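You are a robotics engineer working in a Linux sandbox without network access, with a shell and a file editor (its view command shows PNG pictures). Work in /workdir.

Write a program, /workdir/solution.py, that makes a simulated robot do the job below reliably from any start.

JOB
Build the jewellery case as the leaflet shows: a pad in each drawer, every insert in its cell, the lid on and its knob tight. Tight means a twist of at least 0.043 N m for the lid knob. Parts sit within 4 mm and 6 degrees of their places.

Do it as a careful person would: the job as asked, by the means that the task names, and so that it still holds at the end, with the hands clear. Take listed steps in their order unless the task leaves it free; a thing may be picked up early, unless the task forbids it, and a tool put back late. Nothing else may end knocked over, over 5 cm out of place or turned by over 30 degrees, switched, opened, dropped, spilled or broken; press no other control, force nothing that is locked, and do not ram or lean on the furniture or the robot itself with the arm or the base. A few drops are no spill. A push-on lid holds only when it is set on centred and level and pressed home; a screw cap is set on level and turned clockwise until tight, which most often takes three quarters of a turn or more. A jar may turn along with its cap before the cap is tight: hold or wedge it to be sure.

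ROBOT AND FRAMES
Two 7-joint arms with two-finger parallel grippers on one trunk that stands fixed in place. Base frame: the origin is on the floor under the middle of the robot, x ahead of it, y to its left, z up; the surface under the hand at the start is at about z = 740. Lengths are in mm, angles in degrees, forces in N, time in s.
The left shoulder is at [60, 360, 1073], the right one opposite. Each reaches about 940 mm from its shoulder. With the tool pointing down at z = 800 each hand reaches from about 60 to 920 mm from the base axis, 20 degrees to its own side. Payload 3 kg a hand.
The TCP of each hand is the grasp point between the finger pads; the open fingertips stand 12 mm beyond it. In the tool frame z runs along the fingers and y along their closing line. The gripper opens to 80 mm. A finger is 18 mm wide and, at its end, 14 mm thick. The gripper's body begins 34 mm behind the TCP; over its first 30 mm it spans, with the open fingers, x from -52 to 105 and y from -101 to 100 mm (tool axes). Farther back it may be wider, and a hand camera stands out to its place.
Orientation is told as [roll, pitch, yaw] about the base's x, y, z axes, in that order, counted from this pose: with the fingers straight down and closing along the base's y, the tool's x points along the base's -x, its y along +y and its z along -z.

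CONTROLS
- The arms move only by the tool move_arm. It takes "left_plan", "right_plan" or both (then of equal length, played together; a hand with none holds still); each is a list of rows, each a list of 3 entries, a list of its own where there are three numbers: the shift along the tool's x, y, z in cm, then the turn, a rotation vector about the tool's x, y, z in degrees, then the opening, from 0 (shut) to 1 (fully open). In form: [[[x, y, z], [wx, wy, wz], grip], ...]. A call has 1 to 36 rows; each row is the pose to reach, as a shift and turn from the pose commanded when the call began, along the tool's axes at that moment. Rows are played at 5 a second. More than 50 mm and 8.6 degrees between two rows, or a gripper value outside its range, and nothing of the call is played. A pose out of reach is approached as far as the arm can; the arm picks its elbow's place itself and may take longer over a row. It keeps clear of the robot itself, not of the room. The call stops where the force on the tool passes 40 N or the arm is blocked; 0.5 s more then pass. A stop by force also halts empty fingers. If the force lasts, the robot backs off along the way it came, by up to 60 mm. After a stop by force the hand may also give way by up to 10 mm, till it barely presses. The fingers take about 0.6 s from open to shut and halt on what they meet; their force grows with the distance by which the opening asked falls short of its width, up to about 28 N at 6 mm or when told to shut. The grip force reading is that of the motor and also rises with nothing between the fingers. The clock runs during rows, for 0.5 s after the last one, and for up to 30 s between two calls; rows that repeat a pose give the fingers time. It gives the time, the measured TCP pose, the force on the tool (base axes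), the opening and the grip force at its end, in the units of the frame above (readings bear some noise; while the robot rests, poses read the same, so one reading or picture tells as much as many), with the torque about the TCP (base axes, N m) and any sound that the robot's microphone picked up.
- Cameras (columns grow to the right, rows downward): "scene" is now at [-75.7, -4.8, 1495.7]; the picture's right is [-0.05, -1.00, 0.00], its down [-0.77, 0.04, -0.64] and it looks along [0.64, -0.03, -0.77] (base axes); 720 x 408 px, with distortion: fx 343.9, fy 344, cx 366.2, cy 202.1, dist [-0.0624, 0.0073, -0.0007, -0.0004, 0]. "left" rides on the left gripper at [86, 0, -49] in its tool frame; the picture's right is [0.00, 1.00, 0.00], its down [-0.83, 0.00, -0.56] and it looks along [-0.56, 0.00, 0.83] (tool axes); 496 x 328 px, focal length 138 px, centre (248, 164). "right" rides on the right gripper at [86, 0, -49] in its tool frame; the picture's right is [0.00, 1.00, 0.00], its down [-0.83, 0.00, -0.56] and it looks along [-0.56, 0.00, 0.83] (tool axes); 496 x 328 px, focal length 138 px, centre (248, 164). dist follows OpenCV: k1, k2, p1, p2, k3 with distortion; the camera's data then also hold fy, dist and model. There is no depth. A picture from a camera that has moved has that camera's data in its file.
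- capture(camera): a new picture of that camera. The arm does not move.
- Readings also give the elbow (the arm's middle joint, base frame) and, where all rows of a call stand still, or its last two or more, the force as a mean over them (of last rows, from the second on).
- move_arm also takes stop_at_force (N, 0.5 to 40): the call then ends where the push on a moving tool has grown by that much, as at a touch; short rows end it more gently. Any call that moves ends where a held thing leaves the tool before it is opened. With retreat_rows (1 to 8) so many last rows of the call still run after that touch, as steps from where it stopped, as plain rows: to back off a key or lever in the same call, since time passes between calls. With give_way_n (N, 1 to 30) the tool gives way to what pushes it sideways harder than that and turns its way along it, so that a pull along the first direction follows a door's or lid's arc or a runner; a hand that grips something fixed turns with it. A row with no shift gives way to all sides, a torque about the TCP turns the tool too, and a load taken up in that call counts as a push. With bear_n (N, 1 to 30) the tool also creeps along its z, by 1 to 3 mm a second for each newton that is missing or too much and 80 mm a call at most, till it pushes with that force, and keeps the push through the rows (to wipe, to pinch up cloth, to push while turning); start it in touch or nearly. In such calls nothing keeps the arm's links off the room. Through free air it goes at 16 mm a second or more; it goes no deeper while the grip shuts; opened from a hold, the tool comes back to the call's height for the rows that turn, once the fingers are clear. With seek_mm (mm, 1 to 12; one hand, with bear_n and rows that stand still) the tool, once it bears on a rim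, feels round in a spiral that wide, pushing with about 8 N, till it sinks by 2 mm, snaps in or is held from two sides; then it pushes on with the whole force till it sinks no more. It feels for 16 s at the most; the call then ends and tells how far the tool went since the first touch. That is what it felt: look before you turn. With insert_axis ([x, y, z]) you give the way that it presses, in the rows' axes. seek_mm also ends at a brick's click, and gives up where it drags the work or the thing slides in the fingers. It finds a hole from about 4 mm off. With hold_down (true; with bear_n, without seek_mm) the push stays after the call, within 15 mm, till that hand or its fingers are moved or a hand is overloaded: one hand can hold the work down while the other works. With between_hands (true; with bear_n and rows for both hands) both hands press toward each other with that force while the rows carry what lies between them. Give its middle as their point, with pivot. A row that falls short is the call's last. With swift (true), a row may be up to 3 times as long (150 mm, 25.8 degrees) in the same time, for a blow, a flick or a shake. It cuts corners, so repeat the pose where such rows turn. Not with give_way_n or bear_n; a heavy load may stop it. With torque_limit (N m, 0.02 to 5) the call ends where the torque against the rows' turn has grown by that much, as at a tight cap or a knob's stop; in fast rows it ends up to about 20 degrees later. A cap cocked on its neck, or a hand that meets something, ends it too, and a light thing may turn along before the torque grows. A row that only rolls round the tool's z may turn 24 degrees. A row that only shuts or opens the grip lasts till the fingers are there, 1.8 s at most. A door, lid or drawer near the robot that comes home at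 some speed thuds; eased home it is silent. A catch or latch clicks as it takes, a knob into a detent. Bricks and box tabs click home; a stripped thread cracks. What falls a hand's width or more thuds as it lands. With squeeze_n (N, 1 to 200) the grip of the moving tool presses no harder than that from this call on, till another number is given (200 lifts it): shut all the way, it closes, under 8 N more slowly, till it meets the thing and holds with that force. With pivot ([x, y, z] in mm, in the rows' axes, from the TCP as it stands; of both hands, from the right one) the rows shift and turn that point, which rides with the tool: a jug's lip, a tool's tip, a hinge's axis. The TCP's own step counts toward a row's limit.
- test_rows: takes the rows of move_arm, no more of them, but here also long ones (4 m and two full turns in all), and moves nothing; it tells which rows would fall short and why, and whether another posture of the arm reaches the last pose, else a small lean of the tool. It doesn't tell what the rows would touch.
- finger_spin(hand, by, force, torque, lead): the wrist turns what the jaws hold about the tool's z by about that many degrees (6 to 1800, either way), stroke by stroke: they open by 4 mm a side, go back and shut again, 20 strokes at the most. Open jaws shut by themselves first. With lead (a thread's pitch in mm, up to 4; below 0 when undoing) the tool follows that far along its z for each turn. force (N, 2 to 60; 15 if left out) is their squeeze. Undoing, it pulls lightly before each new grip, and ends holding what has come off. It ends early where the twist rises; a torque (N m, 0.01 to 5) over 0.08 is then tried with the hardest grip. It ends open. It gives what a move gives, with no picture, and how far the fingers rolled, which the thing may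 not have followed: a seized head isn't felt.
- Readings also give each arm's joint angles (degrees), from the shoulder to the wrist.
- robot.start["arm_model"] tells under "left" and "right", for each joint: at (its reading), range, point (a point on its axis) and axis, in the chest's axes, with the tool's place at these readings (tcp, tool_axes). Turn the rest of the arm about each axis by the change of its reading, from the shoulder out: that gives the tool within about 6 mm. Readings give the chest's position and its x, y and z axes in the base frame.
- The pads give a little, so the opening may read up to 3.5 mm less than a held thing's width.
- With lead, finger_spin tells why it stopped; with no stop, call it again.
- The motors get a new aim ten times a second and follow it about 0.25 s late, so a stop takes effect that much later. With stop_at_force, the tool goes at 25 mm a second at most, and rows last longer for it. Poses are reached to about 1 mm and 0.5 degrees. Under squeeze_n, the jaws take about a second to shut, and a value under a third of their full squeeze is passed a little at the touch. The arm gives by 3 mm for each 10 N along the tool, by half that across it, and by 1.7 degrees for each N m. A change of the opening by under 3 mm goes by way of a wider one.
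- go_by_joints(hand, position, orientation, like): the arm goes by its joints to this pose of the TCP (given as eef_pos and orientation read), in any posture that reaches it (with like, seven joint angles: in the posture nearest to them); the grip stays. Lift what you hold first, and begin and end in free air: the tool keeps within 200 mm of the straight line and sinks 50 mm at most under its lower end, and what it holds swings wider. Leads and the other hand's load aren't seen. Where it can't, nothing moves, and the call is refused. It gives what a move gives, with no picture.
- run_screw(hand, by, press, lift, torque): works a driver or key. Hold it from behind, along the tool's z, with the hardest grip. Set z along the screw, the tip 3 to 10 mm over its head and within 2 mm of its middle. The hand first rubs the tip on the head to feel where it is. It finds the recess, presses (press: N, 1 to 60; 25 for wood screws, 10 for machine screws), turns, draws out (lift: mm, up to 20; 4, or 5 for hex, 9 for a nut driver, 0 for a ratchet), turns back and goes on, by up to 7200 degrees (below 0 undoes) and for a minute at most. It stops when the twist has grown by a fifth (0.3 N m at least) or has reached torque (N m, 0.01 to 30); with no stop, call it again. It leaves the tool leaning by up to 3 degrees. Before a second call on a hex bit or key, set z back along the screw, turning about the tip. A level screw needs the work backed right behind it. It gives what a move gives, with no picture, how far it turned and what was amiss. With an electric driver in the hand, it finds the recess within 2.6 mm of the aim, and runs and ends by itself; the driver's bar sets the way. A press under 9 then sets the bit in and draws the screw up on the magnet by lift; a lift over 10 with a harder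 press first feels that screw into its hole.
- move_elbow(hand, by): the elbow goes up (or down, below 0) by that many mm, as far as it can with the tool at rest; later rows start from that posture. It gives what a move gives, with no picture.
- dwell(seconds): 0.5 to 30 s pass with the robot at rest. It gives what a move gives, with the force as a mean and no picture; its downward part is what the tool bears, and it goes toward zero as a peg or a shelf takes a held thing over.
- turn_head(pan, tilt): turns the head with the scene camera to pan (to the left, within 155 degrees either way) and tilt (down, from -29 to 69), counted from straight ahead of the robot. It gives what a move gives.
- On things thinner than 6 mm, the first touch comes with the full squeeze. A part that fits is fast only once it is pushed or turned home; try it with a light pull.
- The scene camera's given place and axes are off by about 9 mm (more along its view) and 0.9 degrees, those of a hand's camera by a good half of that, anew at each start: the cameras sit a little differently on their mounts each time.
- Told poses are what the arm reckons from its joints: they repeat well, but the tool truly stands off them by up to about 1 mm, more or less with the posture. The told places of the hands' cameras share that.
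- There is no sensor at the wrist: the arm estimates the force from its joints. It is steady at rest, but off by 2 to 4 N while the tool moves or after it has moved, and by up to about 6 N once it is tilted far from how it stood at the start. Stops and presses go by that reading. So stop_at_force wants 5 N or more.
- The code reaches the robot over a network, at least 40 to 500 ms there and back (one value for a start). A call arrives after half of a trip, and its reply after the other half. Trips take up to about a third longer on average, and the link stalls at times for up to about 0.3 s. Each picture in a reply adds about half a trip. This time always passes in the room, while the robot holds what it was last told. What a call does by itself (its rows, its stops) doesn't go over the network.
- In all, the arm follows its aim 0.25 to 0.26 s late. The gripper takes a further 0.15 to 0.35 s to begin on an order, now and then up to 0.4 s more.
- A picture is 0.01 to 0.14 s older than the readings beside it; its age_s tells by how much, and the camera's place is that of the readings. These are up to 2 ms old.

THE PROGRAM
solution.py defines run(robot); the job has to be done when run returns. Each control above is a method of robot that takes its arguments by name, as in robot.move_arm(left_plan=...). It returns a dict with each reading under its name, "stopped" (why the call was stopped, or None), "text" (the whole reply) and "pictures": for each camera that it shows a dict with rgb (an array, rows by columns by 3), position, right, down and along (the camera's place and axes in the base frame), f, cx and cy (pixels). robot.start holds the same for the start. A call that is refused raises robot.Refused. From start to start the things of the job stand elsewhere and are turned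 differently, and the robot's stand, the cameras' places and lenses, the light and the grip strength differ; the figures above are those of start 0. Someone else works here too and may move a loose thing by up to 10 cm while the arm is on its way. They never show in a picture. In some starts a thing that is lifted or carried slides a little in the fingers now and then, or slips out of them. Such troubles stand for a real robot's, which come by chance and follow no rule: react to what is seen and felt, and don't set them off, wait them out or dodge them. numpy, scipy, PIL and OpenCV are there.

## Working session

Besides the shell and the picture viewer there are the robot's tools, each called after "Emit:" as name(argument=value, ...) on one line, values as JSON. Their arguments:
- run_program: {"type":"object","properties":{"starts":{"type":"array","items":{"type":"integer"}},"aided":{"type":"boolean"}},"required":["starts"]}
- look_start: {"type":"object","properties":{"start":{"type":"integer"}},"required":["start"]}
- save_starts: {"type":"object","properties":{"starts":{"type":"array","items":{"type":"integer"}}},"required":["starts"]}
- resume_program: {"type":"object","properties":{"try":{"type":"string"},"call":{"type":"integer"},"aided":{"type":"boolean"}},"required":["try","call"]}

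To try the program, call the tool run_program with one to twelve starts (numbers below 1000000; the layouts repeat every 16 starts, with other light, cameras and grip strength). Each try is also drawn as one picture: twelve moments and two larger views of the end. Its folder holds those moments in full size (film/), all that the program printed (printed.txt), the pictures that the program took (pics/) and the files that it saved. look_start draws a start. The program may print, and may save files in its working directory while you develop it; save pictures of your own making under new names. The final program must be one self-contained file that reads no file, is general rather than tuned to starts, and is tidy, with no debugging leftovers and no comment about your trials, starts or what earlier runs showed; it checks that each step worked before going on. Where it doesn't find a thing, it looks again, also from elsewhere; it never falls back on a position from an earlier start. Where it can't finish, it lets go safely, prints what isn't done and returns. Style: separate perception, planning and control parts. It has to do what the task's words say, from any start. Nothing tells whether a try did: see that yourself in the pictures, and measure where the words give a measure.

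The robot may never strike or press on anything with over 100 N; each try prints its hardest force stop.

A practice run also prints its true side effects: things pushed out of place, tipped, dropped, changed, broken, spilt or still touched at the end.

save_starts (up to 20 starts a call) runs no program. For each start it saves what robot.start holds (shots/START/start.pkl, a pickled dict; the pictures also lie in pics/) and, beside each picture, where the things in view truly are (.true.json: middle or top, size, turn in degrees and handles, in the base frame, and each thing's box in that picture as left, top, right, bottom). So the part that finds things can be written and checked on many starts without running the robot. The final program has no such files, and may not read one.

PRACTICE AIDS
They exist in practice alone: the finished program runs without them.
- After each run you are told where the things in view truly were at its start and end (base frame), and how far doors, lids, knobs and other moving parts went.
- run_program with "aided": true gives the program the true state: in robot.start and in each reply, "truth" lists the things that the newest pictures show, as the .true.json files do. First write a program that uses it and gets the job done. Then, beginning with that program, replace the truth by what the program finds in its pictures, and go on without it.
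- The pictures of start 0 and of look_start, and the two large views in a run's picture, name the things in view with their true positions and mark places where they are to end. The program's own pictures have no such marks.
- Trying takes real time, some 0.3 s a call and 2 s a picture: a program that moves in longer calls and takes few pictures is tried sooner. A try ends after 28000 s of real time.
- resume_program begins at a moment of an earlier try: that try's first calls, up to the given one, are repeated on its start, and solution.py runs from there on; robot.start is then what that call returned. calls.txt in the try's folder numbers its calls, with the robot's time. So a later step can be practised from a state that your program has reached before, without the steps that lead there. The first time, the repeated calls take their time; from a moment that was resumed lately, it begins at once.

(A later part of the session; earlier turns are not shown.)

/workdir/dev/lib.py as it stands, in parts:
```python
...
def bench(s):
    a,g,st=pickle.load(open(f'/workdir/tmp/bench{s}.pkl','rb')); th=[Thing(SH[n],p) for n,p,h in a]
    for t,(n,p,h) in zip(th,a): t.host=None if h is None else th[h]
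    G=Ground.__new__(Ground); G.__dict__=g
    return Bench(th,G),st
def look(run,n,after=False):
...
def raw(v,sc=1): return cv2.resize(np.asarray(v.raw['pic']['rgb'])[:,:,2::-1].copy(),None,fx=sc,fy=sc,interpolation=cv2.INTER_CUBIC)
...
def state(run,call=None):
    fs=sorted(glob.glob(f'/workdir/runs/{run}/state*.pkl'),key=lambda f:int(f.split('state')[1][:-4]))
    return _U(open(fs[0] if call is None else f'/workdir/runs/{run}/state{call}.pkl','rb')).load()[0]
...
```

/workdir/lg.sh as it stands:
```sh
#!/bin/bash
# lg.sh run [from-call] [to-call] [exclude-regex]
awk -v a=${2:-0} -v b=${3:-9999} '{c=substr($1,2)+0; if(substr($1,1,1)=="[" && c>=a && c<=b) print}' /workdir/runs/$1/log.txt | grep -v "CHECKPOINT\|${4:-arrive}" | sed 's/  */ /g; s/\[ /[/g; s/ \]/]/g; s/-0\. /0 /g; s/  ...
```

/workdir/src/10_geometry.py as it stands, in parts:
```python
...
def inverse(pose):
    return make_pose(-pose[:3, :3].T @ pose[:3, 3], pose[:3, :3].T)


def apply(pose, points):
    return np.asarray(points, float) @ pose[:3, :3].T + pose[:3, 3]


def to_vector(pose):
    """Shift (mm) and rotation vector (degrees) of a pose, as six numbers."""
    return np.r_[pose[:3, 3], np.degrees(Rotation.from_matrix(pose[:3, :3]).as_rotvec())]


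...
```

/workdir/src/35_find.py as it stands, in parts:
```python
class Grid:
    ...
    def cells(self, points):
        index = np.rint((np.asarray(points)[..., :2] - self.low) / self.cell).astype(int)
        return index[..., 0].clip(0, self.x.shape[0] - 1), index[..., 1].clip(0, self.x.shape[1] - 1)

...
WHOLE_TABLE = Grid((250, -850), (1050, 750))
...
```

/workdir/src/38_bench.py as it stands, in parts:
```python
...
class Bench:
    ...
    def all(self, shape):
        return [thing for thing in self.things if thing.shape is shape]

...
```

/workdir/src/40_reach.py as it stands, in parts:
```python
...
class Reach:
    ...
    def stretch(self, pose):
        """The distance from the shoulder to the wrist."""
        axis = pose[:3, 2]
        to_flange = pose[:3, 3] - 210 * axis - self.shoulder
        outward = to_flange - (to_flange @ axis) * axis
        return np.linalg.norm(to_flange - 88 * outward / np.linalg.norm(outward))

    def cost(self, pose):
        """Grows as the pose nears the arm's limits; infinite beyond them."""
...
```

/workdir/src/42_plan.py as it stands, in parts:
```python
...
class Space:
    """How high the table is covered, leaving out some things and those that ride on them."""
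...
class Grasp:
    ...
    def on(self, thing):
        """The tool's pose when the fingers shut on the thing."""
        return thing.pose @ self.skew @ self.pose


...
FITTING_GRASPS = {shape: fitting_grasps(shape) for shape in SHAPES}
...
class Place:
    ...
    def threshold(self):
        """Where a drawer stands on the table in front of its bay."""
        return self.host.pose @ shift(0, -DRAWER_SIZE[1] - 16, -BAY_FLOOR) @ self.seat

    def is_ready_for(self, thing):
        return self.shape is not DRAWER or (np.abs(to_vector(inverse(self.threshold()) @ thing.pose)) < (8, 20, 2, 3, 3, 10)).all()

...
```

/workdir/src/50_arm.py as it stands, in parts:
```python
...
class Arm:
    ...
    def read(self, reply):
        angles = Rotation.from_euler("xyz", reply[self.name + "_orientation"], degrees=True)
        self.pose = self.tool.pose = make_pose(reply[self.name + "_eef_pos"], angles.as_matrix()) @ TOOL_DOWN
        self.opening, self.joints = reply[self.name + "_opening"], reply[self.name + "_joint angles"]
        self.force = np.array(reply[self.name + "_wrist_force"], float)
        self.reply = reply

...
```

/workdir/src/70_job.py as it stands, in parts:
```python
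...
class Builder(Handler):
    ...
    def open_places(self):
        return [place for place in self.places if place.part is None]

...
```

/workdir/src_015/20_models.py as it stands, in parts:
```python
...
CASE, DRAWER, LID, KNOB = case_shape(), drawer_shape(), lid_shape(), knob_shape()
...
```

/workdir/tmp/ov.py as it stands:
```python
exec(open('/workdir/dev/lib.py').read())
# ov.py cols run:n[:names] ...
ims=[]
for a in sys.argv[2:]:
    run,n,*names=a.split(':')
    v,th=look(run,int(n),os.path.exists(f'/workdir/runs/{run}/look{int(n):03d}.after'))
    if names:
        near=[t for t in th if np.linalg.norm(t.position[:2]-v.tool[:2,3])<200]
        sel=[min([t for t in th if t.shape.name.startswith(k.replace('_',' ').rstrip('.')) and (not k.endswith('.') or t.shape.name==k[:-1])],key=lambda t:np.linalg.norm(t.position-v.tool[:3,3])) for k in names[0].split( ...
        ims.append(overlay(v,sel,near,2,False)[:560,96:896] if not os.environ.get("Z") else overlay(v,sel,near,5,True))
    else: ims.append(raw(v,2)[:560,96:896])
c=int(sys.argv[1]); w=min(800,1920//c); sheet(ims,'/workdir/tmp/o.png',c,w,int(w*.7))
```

Emit:
run_program(starts=[16,18,19,21], aided=true)

```text
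start 16: the program ran to its end; ended at 432 s after 218 calls; force stops 0; side effects: none; picture: runs/017_start16/film.png
truly, at the start (base frame, mm): jewellery case middle [618.0, -116.0, 774.0], turned 87.0 degrees; small drawer middle [503.0, -53.0, 755.0], turned 10.0 degrees; drawer pad middle [677.0, 41.0, 748.0], turned -125.0 degrees; small drawer middle [399.0, 27.0, 755.0], turned -15.0 degrees; drawer pad middle [642.0, 149.0, 748.0], turned 88.0 degrees; small drawer middle [456.0, 169.0, 755.0], turned 158.0 degrees; drawer pad middle [613.0, 236.0, 748.0], turned 100.0 degrees; long divider middle [542.0, 378.0, 759.0], turned 1.0 degrees; short divider middle [543.0, 346.0, 759.0], turned 1.0 degrees; short divider middle [544.0, 314.0, 759.0], turned 1.0 degrees; ring roll middle [659.0, -529.0, 748.0], turned -32.0 degrees; ring roll middle [406.0, -405.0, 748.0], turned -30.0 degrees; ring roll middle [524.0, -454.0, 748.0], turned 70.0 degrees; watch pillow middle [410.0, -89.0, 753.0], turned 120.0 degrees; stud pad middle [469.0, -321.0, 748.0], turned -170.0 degrees; watch pillow middle [486.0, -207.0, 753.0], turned -3.0 degrees
truly, at the end (base frame, mm): jewellery case middle [635.0, -130.0, 774.0], turned -144.0 degrees; small drawer middle [676.0, -93.0, 759.0], turned 36.0 degrees; drawer pad middle [672.0, -88.0, 754.0], turned 36.0 degrees; small drawer middle [399.0, 27.0, 755.0], turned -15.0 degrees; drawer pad middle [400.0, 32.0, 750.0], turned 164.0 degrees; small drawer middle [632.0, -124.0, 759.0], turned -144.0 degrees; long divider middle [542.0, 378.0, 759.0], turned 1.0 degrees; short divider middle [543.0, 346.0, 759.0], turned 1.0 degrees; short divider middle [544.0, 314.0, 759.0], turned 1.0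 degrees; ring roll middle [659.0, -529.0, 748.0], turned -32.0 degrees; ring roll middle [406.0, -405.0, 748.0], turned -30.0 degrees; ring roll middle [524.0, -454.0, 748.0], turned 70.0 degrees; watch pillow middle [410.0, -89.0, 753.0], turned 120.0 degrees; stud pad middle [469.0, -321.0, 748.0], turned -170.0 degrees; watch pillow middle [486.0, -207.0, 753.0], turned -3.0 degrees; stud pad middle [418.0, -526.0, 748.0], turned 28.0 degrees
<run_path>.Stuck: the drawer can't be moved

start 18: the program ran to its end; ended at 235 s after 104 calls; force stops 0; side effects: none; picture: runs/017_start18/film.png
truly, at the start (base frame, mm): jewellery case middle [752.0, 15.0, 774.0], turned 171.0 degrees; small drawer middle [496.0, 66.0, 755.0], turned 115.0 degrees; drawer pad middle [630.0, 166.0, 748.0], turned -90.0 degrees; small drawer middle [501.0, 194.0, 755.0], turned -88.0 degrees; drawer pad middle [575.0, -124.0, 748.0], turned 152.0 degrees; small drawer middle [539.0, 297.0, 755.0], turned -97.0 degrees; drawer pad middle [802.0, 175.0, 748.0], turned 140.0 degrees; long divider middle [667.0, 429.0, 759.0], turned -3.0 degrees; short divider middle [665.0, 397.0, 759.0], turned -3.0 degrees; short divider middle [663.0, 365.0, 759.0], turned -3.0 degrees; ring roll middle [449.0, -491.0, 748.0], turned -78.0 degrees; ring roll middle [767.0, -393.0, 748.0], turned -104.0 degrees; ring roll middle [441.0, -195.0, 748.0], turned 121.0 degrees; watch pillow middle [607.0, -427.0, 753.0], turned 170.0 degrees; stud pad middle [451.0, -35.0, 748.0], turned 33.0 degrees; watch pillow middle [547.0, -255.0, 753.0], turned -99.0 degrees
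truly, at the end (base frame, mm): jewellery case middle [600.0, -40.0, 774.0], turned 120.0 degrees; small drawer middle [497.0, 66.0, 755.0], turned 115.0 degrees; drawer pad middle [492.0, 64.0, 750.0], turned 115.0 degrees; small drawer middle [501.0, 194.0, 755.0], turned -88.0 degrees; drawer pad middle [507.0, 194.0, 750.0], turned -88.0 degrees; small drawer middle [539.0, 297.0, 755.0], turned -97.0 degrees; drawer pad middle [802.0, 175.0, 748.0], turned 140.0 degrees; long divider middle [667.0, 429.0, 759.0], turned -3.0 degrees; short divider middle [665.0, 397.0, 759.0], turned -3.0 degrees; short divider middle [663.0, 365.0, 759.0], turned -3.0 degrees; ring roll middle [449.0, -491.0, 748.0], turned -78.0 degrees; ring roll middle [767.0, -393.0, 748.0], turned -104.0 degrees; ring roll middle [441.0, -195.0, 748.0], turned 121.0 degrees; watch pillow middle [607.0, -427.0, 753.0], turned 170.0 degrees; stud pad middle [451.0, -35.0, 748.0], turned 33.0 degrees; watch pillow middle [547.0, -255.0, 753.0], turned -99.0 degrees
<run_path>.Stuck: the drawer pad is nowhere to be seen

start 19: the program ran to its end; ended at 608 s after 307 calls; force stops 0; side effects: none; picture: runs/017_start19/film.png
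truly, at the start (base frame, mm): jewellery case middle [695.0, -9.0, 774.0], turned -147.0 degrees; small drawer middle [485.0, 4.0, 755.0], turned -92.0 degrees; drawer pad middle [715.0, 158.0, 748.0], turned -100.0 degrees; small drawer middle [482.0, 223.0, 755.0], turned -90.0 degrees; drawer pad middle [622.0, 285.0, 748.0], turned -35.0 degrees; small drawer middle [467.0, 92.0, 755.0], turned 107.0 degrees; drawer pad middle [448.0, 398.0, 748.0], turned 21.0 degrees; long divider middle [594.0, 479.0, 759.0], turned 4.0 degrees; short divider middle [595.0, 447.0, 759.0], turned 4.0 degrees; short divider middle [597.0, 415.0, 759.0], turned 4.0 degrees; ring roll middle [409.0, -243.0, 748.0], turned -54.0 degrees; ring roll middle [439.0, -323.0, 748.0], turned -118.0 degrees; ring roll middle [757.0, -459.0, 748.0], turned 161.0 degrees; watch pillow middle [421.0, -101.0, 753.0], turned 152.0 degrees; stud pad middle [587.0, -396.0, 748.0], turned 148.0 degrees; watch pillow middle [456.0, -429.0, 753.0], turned -29.0 degrees
truly, at the end (base frame, mm): jewellery case middle [574.0, 15.0, 774.0], turned -106.0 degrees; small drawer middle [551.0, -36.0, 759.0], turned -106.0 degrees; small drawer middle [582.0, 70.0, 759.0], turned -106.0 degrees; small drawer middle [567.0, 17.0, 759.0], turned -106.0 degrees; long divider middle [574.0, 14.0, 793.0], turned -106.0 degrees; short divider middle [581.0, 40.0, 793.0], turned -16.0 degrees; short divider middle [566.0, -11.0, 793.0], turned -16.0 degrees; ring roll middle [549.0, 77.0, 787.0], turned 74.0 degrees; ring roll middle [439.0, -323.0, 748.0], turned -118.0 degrees; ring roll middle [757.0, -459.0, 748.0], turned 161.0 degrees; watch pillow middle [421.0, -101.0, 753.0], turned 152.0 degrees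; stud pad middle [587.0, -396.0, 748.0], turned 148.0 degrees; watch pillow middle [456.0, -429.0, 753.0], turned -29.0 degrees; stud pad middle [550.0, -136.0, 748.0], turned 0.0 degrees; window lid middle [690.0, -247.0, 750.0], turned -84.0 degrees; lid knob middle [569.0, -333.0, 751.0], turned -175.0 degrees
<run_path>.Stuck: the ring roll is nowhere to be seen

start 21: the program ran to its end; ended at 1300 s after 416 calls; force stops 0; side effects: none; picture: runs/017_start21/film.png
truly, at the start (base frame, mm): jewellery case middle [768.0, 106.0, 774.0], turned 85.0 degrees; small drawer middle [622.0, 206.0, 755.0], turned 72.0 degrees; drawer pad middle [699.0, 404.0, 748.0], turned 44.0 degrees; small drawer middle [493.0, 295.0, 755.0], turned -92.0 degrees; drawer pad middle [754.0, 276.0, 748.0], turned 133.0 degrees; small drawer middle [533.0, 372.0, 755.0], turned -86.0 degrees; drawer pad middle [598.0, 50.0, 748.0], turned 111.0 degrees; long divider middle [520.0, 527.0, 759.0], turned 9.0 degrees; short divider middle [525.0, 496.0, 759.0], turned 9.0 degrees; short divider middle [530.0, 464.0, 759.0], turned 9.0 degrees; ring roll middle [518.0, -250.0, 748.0], turned 162.0 degrees; ring roll middle [804.0, -367.0, 748.0], turned 136.0 degrees; ring roll middle [553.0, -70.0, 748.0], turned -113.0 degrees; watch pillow middle [463.0, 113.0, 753.0], turned 49.0 degrees; stud pad middle [481.0, -96.0, 748.0], turned -39.0 degrees; watch pillow middle [491.0, -175.0, 753.0], turned -168.0 degrees
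truly, at the end (base frame, mm): jewellery case middle [601.0, 64.0, 774.0], turned 46.0 degrees; small drawer middle [734.0, 13.0, 755.0], turned 46.0 degrees; drawer pad middle [730.0, 17.0, 750.0], turned 46.0 degrees; small drawer middle [568.0, 19.0, 759.0], turned 46.0 degrees; small drawer middle [606.0, 59.0, 759.0], turned 46.0 degrees; drawer pad middle [602.0, 63.0, 754.0], turned 46.0 degrees; long divider middle [520.0, 527.0, 759.0], turned 9.0 degrees; short divider middle [525.0, 496.0, 759.0], turned 9.0 degrees; short divider middle [530.0, 464.0, 759.0], turned 9.0 degrees; ring roll middle [518.0, -250.0, 748.0], turned 162.0 degrees; ring roll middle [804.0, -367.0, 748.0], turned 136.0 degrees; ring roll middle [553.0, -70.0, 748.0], turned -113.0 degrees; watch pillow middle [463.0, 113.0, 753.0], turned 49.0 degrees; stud pad middle [481.0, -96.0, 748.0], turned -39.0 degrees; watch pillow middle [491.0, -175.0, 753.0], turned -168.0 degrees; stud pad middle [550.0, -365.0, 748.0], turned -95.0 degrees
<run_path>.Stuck: a drawer in its bay doesn't go in
```

```bash
cd /workdir; for s in 16 18 19 21; do echo == $s; grep -c . runs/017_start$s/log.txt; grep "wound\|refused\|travel\|DROPPED\|SETBACK\|STOPPED" runs/017_start$s/log.txt | cut -c1-200 | head -12; done; ./lg.sh 017_start16 185 999 "arrive\|JOINTS"; echo; ./lg.sh 017_start18 90 999 "arrive\|JOINTS"
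```

```text
== 16
217
[1 4] wound (-2.60,-0.90,-23.40,127.60,-0.50,53.20,43.00)
[2 5] unwound left (-2.60,-1.00,-23.40,127.60,-0.60,53.10,43.10)
[3 8] wound (-13.40,-0.70,-12.70,127.40,-0.20,53.40,-1.00)
[4 9] unwound right (-13.30,-0.80,-12.70,127.50,-0.30,53.30,-1.00)
[15 31] wound (-24.60,-0.70,-1.60,127.30,0.40,53.50,-155.10)
[16 32] unwound left (-24.60,-0.70,-1.50,127.40,0.30,53.40,-155.10)
[27 77] wound (-32.70,-0.90,6.40,127.50,0.50,53.50,-155.50)
[28 78] unwound right (-32.60,-0.90,6.40,127.50,0.40,53.50,-155.40)
[165 334] wound (0.00,-0.90,-26.30,127.80,-0.30,53.30,-10.20)
[166 336] unwound left (0.10,-0.90,-26.20,127.40,-0.40,53.60,-10.00)
[178 367] wound (-45.50,-0.80,19.30,127.30,0.60,53.50,-100.00)
[179 368] unwound right (-45.50,-0.80,19.30,127.40,0.50,53.40,-99.90)
== 18
106
[1 2] wound (-12.40,-0.80,-13.70,127.50,-0.20,53.30,6.10)
[2 4] unwound left (-12.40,-0.80,-13.60,127.50,-0.20,53.30,6.10)
[3 6] wound (-13.70,-0.70,-12.40,127.20,0.00,53.80,13.40)
[4 8] unwound right (-13.70,-0.70,-12.40,127.30,-0.10,53.70,13.40)
[15 30] wound (-31.60,-0.80,5.40,127.40,0.40,53.60,-155.30)
[16 31] unwound left (-31.50,-0.80,5.50,127.40,0.30,53.50,-155.10)
[37 98] wound (16.90,-1.10,-42.70,127.40,-1.50,53.70,66.20)
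[38 100] unwound right (-8.70,-0.90,-17.40,127.60,-0.20,53.10,65.10)
[48 122] wound (-21.80,-0.60,-4.40,127.30,0.20,53.60,-27.60)
[49 123] unwound left (-21.70,-0.60,-4.40,127.30,0.10,53.60,-27.50)
[71 170] wound (-3.40,-0.50,-22.70,127.00,-0.30,53.80,49.80)
[72 172] unwound right (-3.40,-0.90,-22.70,127.60,-0.30,53.10,49.90)
== 19
310
[1 2] wound (-12.00,-0.70,-14.10,127.20,0.10,53.60,7.20)
[2 4] unwound left (-12.00,-0.80,-14.10,127.50,-0.10,53.40,7.30)
[3 6] wound (-12.50,-0.80,-13.60,127.40,-0.20,53.60,10.70)
[4 8] unwound right (-12.50,-0.80,-13.60,127.40,-0.20,53.60,10.80)
[15 29] wound (-31.70,-0.90,5.60,127.60,0.00,53.00,-155.00)
[16 30] unwound left (-31.70,-0.90,5.70,127.70,-0.10,52.90,-155.00)
[37 100] wound (-12.80,-0.90,-13.30,127.50,-0.20,53.30,47.60)
[38 101] unwound right (-12.80,-0.90,-13.30,127.60,-0.20,53.20,47.60)
[115 257] wound (-43.70,-1.30,17.70,127.90,0.30,53.20,-86.50)
[116 258] unwound left (-43.70,-0.90,17.70,127.60,0.10,53.10,-86.40)
[128 288] wound (38.60,-1.90,-64.40,127.30,-2.10,53.60,63.60)
[129 290] unwound right (4.20,-1.00,-30.20,127.60,-0.70,53.00,62.80)
== 21
343
[1 2] wound (-12.90,-0.70,-13.10,127.20,-0.40,53.60,2.80)
[2 4] unwound left (-12.80,-0.80,-13.10,127.30,-0.60,53.50,2.90)
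[3 7] wound (-10.50,-0.80,-15.70,127.40,0.00,53.40,16.00)
[4 9] unwound right (-10.50,-0.90,-15.60,127.50,-0.10,53.40,16.10)
[15 35] wound (-32.00,-0.80,5.80,127.50,0.50,53.30,-155.30)
[16 37] unwound left (-32.00,-0.80,5.80,127.60,0.40,53.20,-155.30)
[27 90] wound (-30.40,-0.70,4.40,127.30,-0.10,53.50,-154.60)
[28 92] unwound right (-30.40,-0.70,4.40,127.40,-0.20,53.50,-154.70)
[119 300] wound (-11.10,-0.90,-15.10,127.50,0.10,53.30,-14.00)
[120 301] unwound left (-11.10,-0.90,-15.00,127.50,0.00,53.20,-13.90)
[175 452] wound (-38.80,-0.80,12.70,127.40,0.30,53.40,-99.70)
[176 454] unwound right (-38.80,-0.80,12.70,127.50,0.30,53.30,-99.70)
185 feel [0.93 -0.79 -16.76] [0.9 -1. -16.4] [0. 0.9 0.9] False
186 grip drawer 49.20 50.40 8.30
192 drawer in [-53.56 -75.69 3.71] [-0.6 1.4 0.8] None
196 standing case 0.93 [1.33 0.76 0 0 0 0.6] v34
196 out -0.69 73.87
196 measure drawer 1.00 [-1.04 -0.05 0.13 0 0 -0.06] v34
198 feel [0 0 -15.] [0.5 0.2 -15.7] [-0.1 0.8 -0.4] False
199 feel [61.61 -59.87 0.] [61.4 -60.2 0.] [-0.5 0.8 0.6] False
202 standing case 0.93 [0.23 7.84 0 0 0 -2.95] v35
202 out -0.72 8.65
202 measure drawer 0.46 [0.02 -0.68 0 0 0 0.] v35
204 feel [0 0 -15.] [-0.1 -0.3 -14.5] [1.1 0.4 -0.4] False
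205 feel [14.52 -15.61 0.] [14.2 -15.1 0.] [-0.6 1.1 -1.] False
208 standing case 0.97 [1.41 8.04 0 0 0 -2.38] v36
208 out -0.98 8.97
208 measure drawer 0.51 [0.04 -0.31 0 0 0 0.01] v36
210 feel [0 0 -15.] [0.2 -0.1 -15.] [1.3 -0.4 -0.6] False
211 feel [13.84 -16.17 0.] [13.3 -16. -0.1] [-0.6 0.4 1.3] False
214 standing case 0.97 [1.53 8.14 0 0 0 -2.29] v37
214 out -1.10 8.87
214 measure drawer 0.54 [0.03 -0.42 0 0 0 0.01] v37
216 feel [0 0 -15.] [0.3 -0.3 -14.7] [-0.3 -0.5 -0.1] False
217 feel [13.19 -16.72 0.] [13.1 -16.3 -0.4] [1.5 0.6 1.] False
218 fill a drawer in its bay None
218 aside drawer None
218 EXC Traceback (most recent call last):
218 cpu 28.02

91 feel [0 0 -30.2] [0. -0.6 -22.3] [0.3 1.1 3.9] True
92 feel [0 0 -7.9] [0.2 0.4 -0.5] [-0.7 1.4 2.7] True
92 excess drawer pad 4.40
95 standing drawer pad 0.00 [0. 0 0 0 0 0.] v18
95 search drawer pad ()
97 search drawer pad ()
99 search drawer pad ()
102 search drawer pad ()
104 search drawer pad ()
104 EXC Traceback (most recent call last):
104 cpu 25.96
```

```bash
cd /workdir && ./lg.sh 017_start18 72 92 "JOINTS"; echo;  ./lg.sh 017_start19 275 296 "JOINTS"; grep -h excess runs/017*/log.txt | cut -d' ' -f4- | tr '\n' ';'
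```

```text
72 unwound right (-3.40,-0.90,-22.70,127.60,-0.30,53.10,49.90)
74 standing drawer 0.98 [-0.72 -0.45 0 0 0 -0.28] v15
77 standing drawer pad 1.00 [0.54 -0.75 0 0 0 -0.12] v16
79 feel [-0.42 -0.28 -15.1] [-0.7 0.1 -15.] [-0.1 -1.3 2.5] False
80 grip drawer pad 44.30 45.00 34.20
83 TRUE drawer pad tool-axes [-0.31 0.98 -0.75] yaw -0.10 tilt 0
83 measure drawer pad 0.75 [0 0 -0.02 0 0.78 0.] v17
83 measure drawer 0.87 [0.06 0.29 0 0 0 -0.01] v17
84 arrive [0.62 0.56 1.28]
85 arrive [0.28 0.6 0.28]
86 arrive [0.28 0.25 0.28]
87 feel [0 0 -11.78] [0.5 -0.1 -11.5] [0.1 -0.2 1.3] False
87 short 0.28
91 feel [0 0 -30.2] [0. -0.6 -22.3] [0.3 1.1 3.9] True
92 feel [0 0 -7.9] [0.2 0.4 -0.5] [-0.7 1.4 2.7] True
92 excess drawer pad 4.40

275 standing case 0.98 [-0.32 0.27 0 0 0 0.] v47
277 standing ring roll 1.00 [-0.91 -0.25 0 0 0 -0.14] v48
279 feel [1.03 -0.66 -15.7] [1.2 -1. -16.1] [1.1 -0.6 -0.1] False
280 grip ring roll 47.80 48.10 22.90
282 TRUE ring roll tool-axes [0.07 0.74 -0.95] yaw 0.40 tilt 0
282 measure ring roll 0.70 [0. 0 -0.19 0 0.26 0.] v49
282 measure case 0.74 [0.12 -0.01 0 0 0 0.49] v49
283 arrive [0.28 0.68 0.68]
284 arrive [0.54 0.19 0.62]
285 arrive [0.31 0.37 0.43]
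286 arrive [0.21 0.73 0.23]
287 arrive [0.44 0.2 0.07]
288 feel [0 0 -11.81] [0. -0.2 -11.6] [0.4 -2.7 -0.5] False
288 short 0.21
289 sideways [-1.93 0.54 -0.] [-1.8 1. 0.4]
290 sideways [-1.93 0.54 -0.] [-1.9 1.1 0.3]
294 feel [0 0 -33.91] [-0.3 0.3 -18.5] [0.5 -0.4 4.9] True
295 feel [0 0 -15.41] [-0.3 0.2 -0.1] [0.1 0.1 2.7] True
295 excess ring roll 12.31
drawer pad 0.50;drawer pad 0.30;drawer pad 0.40;drawer pad 0.40;drawer pad 4.40;drawer pad 0.00;drawer pad 0.50;drawer pad 0.10;ring roll 12.31;drawer pad 1.70;drawer pad 0.40;drawer pad 0.30;
```

```bash
cd /workdir && grep "drawer \|search" runs/017_start16/log.txt | grep -v "pad\|out\|fill" | sed 's/  */ /g' | cut -c1-110 | head -24; ./lg.sh 017_start21 228 300 "JOINTS\|arrive" | head -40
```

```text
[30 83] aside drawer (4.72,left,[745. 260.])
[33 92] standing drawer 0.97 [ 0.14 -0.37 0. -0. 0. -0.09] v11
[36 97] grip drawer 1.20 1.80 34.60
[54 135] standing drawer 0.90 [-0.11 -0.35 0. 0. 0. -0.23] v13
[61 148] measure drawer 0.91 [-0.24 0.29 -0. 0. -0. 0.11] v15
[74 170] standing drawer 0.72 [ 0.25 0.25 0. -0. -0. -0.35] v16
[81 185] measure drawer 0.91 [-0.07 -0.28 -0. -0. 0. 0.16] v18
[103 222] standing drawer 0.86 [ 1.61 0.16 0. 0. 0. -0.01] v20
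[110 234] measure drawer 0.88 [ 0.09 0.33 -0. 0. 0. -0.03] v22
[122 255] standing drawer 1.00 [-0.15 0.32 -0. -0. 0. -0.07] v23
[125 260] grip drawer 49.20 50.40 8.30
[133 273] standing drawer 0.59 [ 0.09 -1.1 0. -0. 0. 0.14] v25
[136 279] grip drawer 49.20 50.40 8.50
[141 289] drawer in [ 0.82 -76.02 5. ] [ 0.1 2. -1. ] None
[145 293] measure drawer 1.00 [-0.92 -0.02 0.1 -0. -0. -0.05] v26
[151 304] measure drawer 1.00 [-0.01 0.45 0. 0. -0. -0. ] v27
[153 308] standing drawer 1.00 [-0.82 0.27 -0. -0. 0. -0.12] v28
[156 314] grip drawer 49.20 50.40 8.10
[164 330] standing drawer 0.32 [ 0.05 -0.53 0. -0. 0. 0.13] v30
[164 330] search drawer ([568.22 24.8 740. ])
[169 343] standing drawer 0.79 [-0.03 -0.06 0. 0. -0. -0.18] v31
[172 349] grip drawer 49.20 50.40 8.60
[183 376] standing drawer 0.71 [-0.47 -0.22 0. -0. 0. 0.27] v33
[186 381] grip drawer 49.20 50.40 8.30
228 standing drawer 0.96 [-0.06 1.57 0 0 0 -0.17] v36
230 feel [-0.7 0.42 -27.6] [-0.5 0.5 -27.2] [-0.5 1.4 -0.9] False
231 grip drawer 49.40 50.40 6.80
234 feel [0 0 -12.3] [0.2 -0.5 -12.3] [1.2 1.4 0.9] False
236 fill a drawer in its bay None
236 aside drawer (5.88,right,[685. -340.])
238 standing drawer 0.97 [0.59 -1.39 0 0 0 -0.01] v37
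240 feel [-1. -0.02 -27.5] [-0.6 -0.8 -27.2] [0.7 -0.9 0.3] False
241 grip drawer 49.40 50.40 6.90
244 feel [0 0 -12.3] [0.4 0 -11.7] [2. 0.5 -1.5] False
246 fill a drawer in its bay (2.04,right,[685. -340. 740.])
248 standing drawer 0.92 [-0.05 1.65 0 0 0 -0.14] v38
250 feel [-0.44 0.16 -27.6] [0. -0.4 -27.5] [-1.8 0.2 0.6] False
251 grip drawer 49.50 50.40 7.20
254 feel [0 0 -12.3] [0.4 -0.2 -12.2] [0.5 0.7 -1.9] False
256 fill a drawer in its bay None
256 aside drawer (5.88,right,[685. -340.])
258 standing drawer 0.94 [0.5 -1.71 0 0 0 -0.35] v39
260 feel [-1.61 0.62 -27.5] [-1.7 0.9 -27.1] [1.3 -0.6 -0.4] False
261 grip drawer 49.40 50.40 6.80
264 feel [0 0 -12.3] [1.4 -0.2 -11.7] [1.1 1.8 1.5] False
266 fill a drawer in its bay (2.04,right,[685. -340. 740.])
268 standing drawer 0.92 [-0.26 1.6 0 0 0 -0.06] v40
270 feel [-0.9 0.64 -27.4] [-1.3 1.3 -27.3] [1.4 -0.9 0.] False
271 grip drawer 49.40 50.40 7.00
274 feel [0 0 -12.3] [0.6 -0.5 -12.4] [0.9 -0.5 -0.3] False
276 fill a drawer in its bay None
276 aside drawer (5.88,right,[685. -340.])
278 standing drawer 0.94 [1.09 -2.07 0 0 0 -0.24] v41
280 feel [-1.12 0.02 -27.4] [-0.6 -0.6 -26.6] [0.3 -2.1 -2.2] False
281 grip drawer 49.40 50.40 6.50
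284 feel [0 0 -12.3] [1.1 -0.1 -11.7] [-0.8 -0.6 -1.7] False
286 fill a drawer in its bay (2.04,right,[685. -340. 740.])
288 standing drawer 0.90 [0.26 2.06 0 0 0 -0.32] v42
290 feel [-0.51 1.24 -28.] [0. 1.5 -28.2] [-0.6 -2.6 -0.5] False
291 grip drawer 49.50 50.40 6.80
294 feel [0 0 -12.3] [0.1 -0.3 -12.2] [0.2 0.7 -0.8] False
296 fill a drawer in its bay None
296 aside drawer (5.88,right,[685. -340.])
298 standing drawer 0.91 [0.99 -2.04 0 0 0 -0.15] v43
```

```bash
cd /workdir && python tmp/ov.py 3 017_start18:17 017_start18:18 017_start16:25:drawer. 017_start16:28:drawer. 017_start16:30:drawer. 017_start16:33:drawer. && python - <<'E'
exec(open('/workdir/dev/lib.py').read())
for n in (17,18,19):
    v,th=look('017_start18',n); tr=v.raw['truth']; tr=tr['things'] if isinstance(tr,dict) else tr
    print([(t['name'],t['centre'],t.get('tilt')) for t in tr if 'drawer' in t['name'] and t['centre'][1]<250 and t['centre'][0]<520])
b=state('017_start21',234)
d=[t for t in b.bench.all(DRAWER) if t.host is None][0]; pl=b.open_places()[0]
print(to_vector(inverse(pl.threshold())@d.pose), pl.is_ready_for(d))
g=FITTING_GRASPS[DRAWER][0]; sp=Space(b.bench,[d]); p=apply(g.on(d),g.points); c=p[:,2]-sp.tight[WHOLE_TABLE.cells(p)]
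print([a.reach.cost(g.on(d)) for a in b.arms], c.min(), g.points[c.argmin()], apply(inverse(b.case.pose),p[c.argmin()]))
E
```

```text
[('small drawer', [496.0, 66.0, 755.0], 0), ('drawer pad', [493.0, 65.0, 788.0], 0), ('small drawer', [501.0, 194.0, 755.0], 0), ('drawer pad', [507.0, 194.0, 750.0], 0)]
[('small drawer', [497.0, 66.0, 755.0], 0), ('drawer pad', [492.0, 64.0, 750.0], 0), ('small drawer', [501.0, 194.0, 755.0], 0), ('drawer pad', [507.0, 194.0, 750.0], 0)]
[('small drawer', [497.0, 66.0, 755.0], 0), ('drawer pad', [492.0, 64.0, 750.0], 0), ('small drawer', [501.0, 194.0, 755.0], 0), ('drawer pad', [507.0, 194.0, 750.0], 0)]Traceback (most recent call last):
  File "<stdin>", line 5, in <module>
  File "<string>", line 53, in state
FileNotFoundError: [Errno 2] No such file or directory: '/workdir/runs/017_start21/state234.pkl'
```

View /workdir/tmp/o.png

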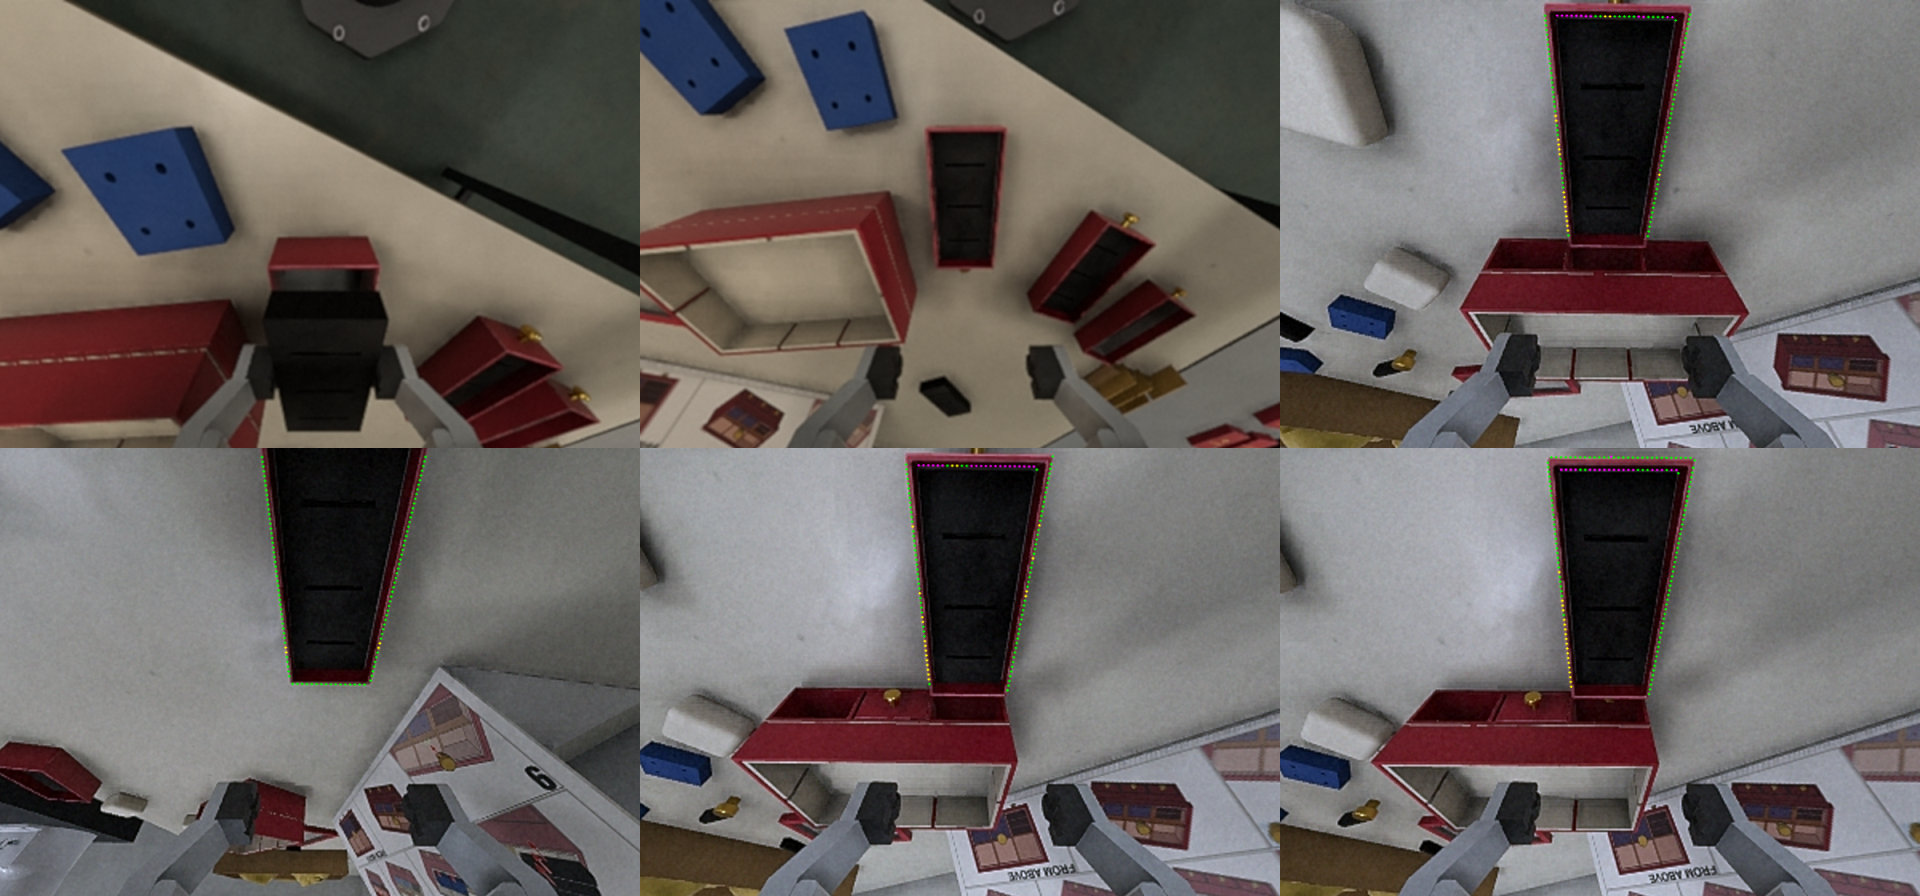

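```bash
cd /workdir && python - <<'E'
exec(open('/workdir/dev/lib.py').read())
b=state('017_start21',236)
d=[t for t in b.bench.all(DRAWER) if t.host is None][0]; pl=b.open_places()[0]
print(to_vector(inverse(pl.threshold())@d.pose), pl.is_ready_for(d))
g=FITTING_GRASPS[DRAWER][0]; sp=Space(b.bench,[d]); p=apply(g.on(d),g.points); c=p[:,2]-sp.tight[WHOLE_TABLE.cells(p)]
print([a.reach.cost(g.on(d)) for a in b.arms],[a.reach.stretch(g.on(d)) for a in b.arms], c.min(), g.points[c.argmin()], apply(inverse(b.case.pose),p[c.argmin()]))
E
```

```text
[0. 0. 0. 0. 0. 0.] True
[inf, inf] [np.float64(700.2445359873713), np.float64(696.670117432141)] 15.999814270817637 [ 9.  44.7 12. ] [  10.3  -134.02   16.  ]
```

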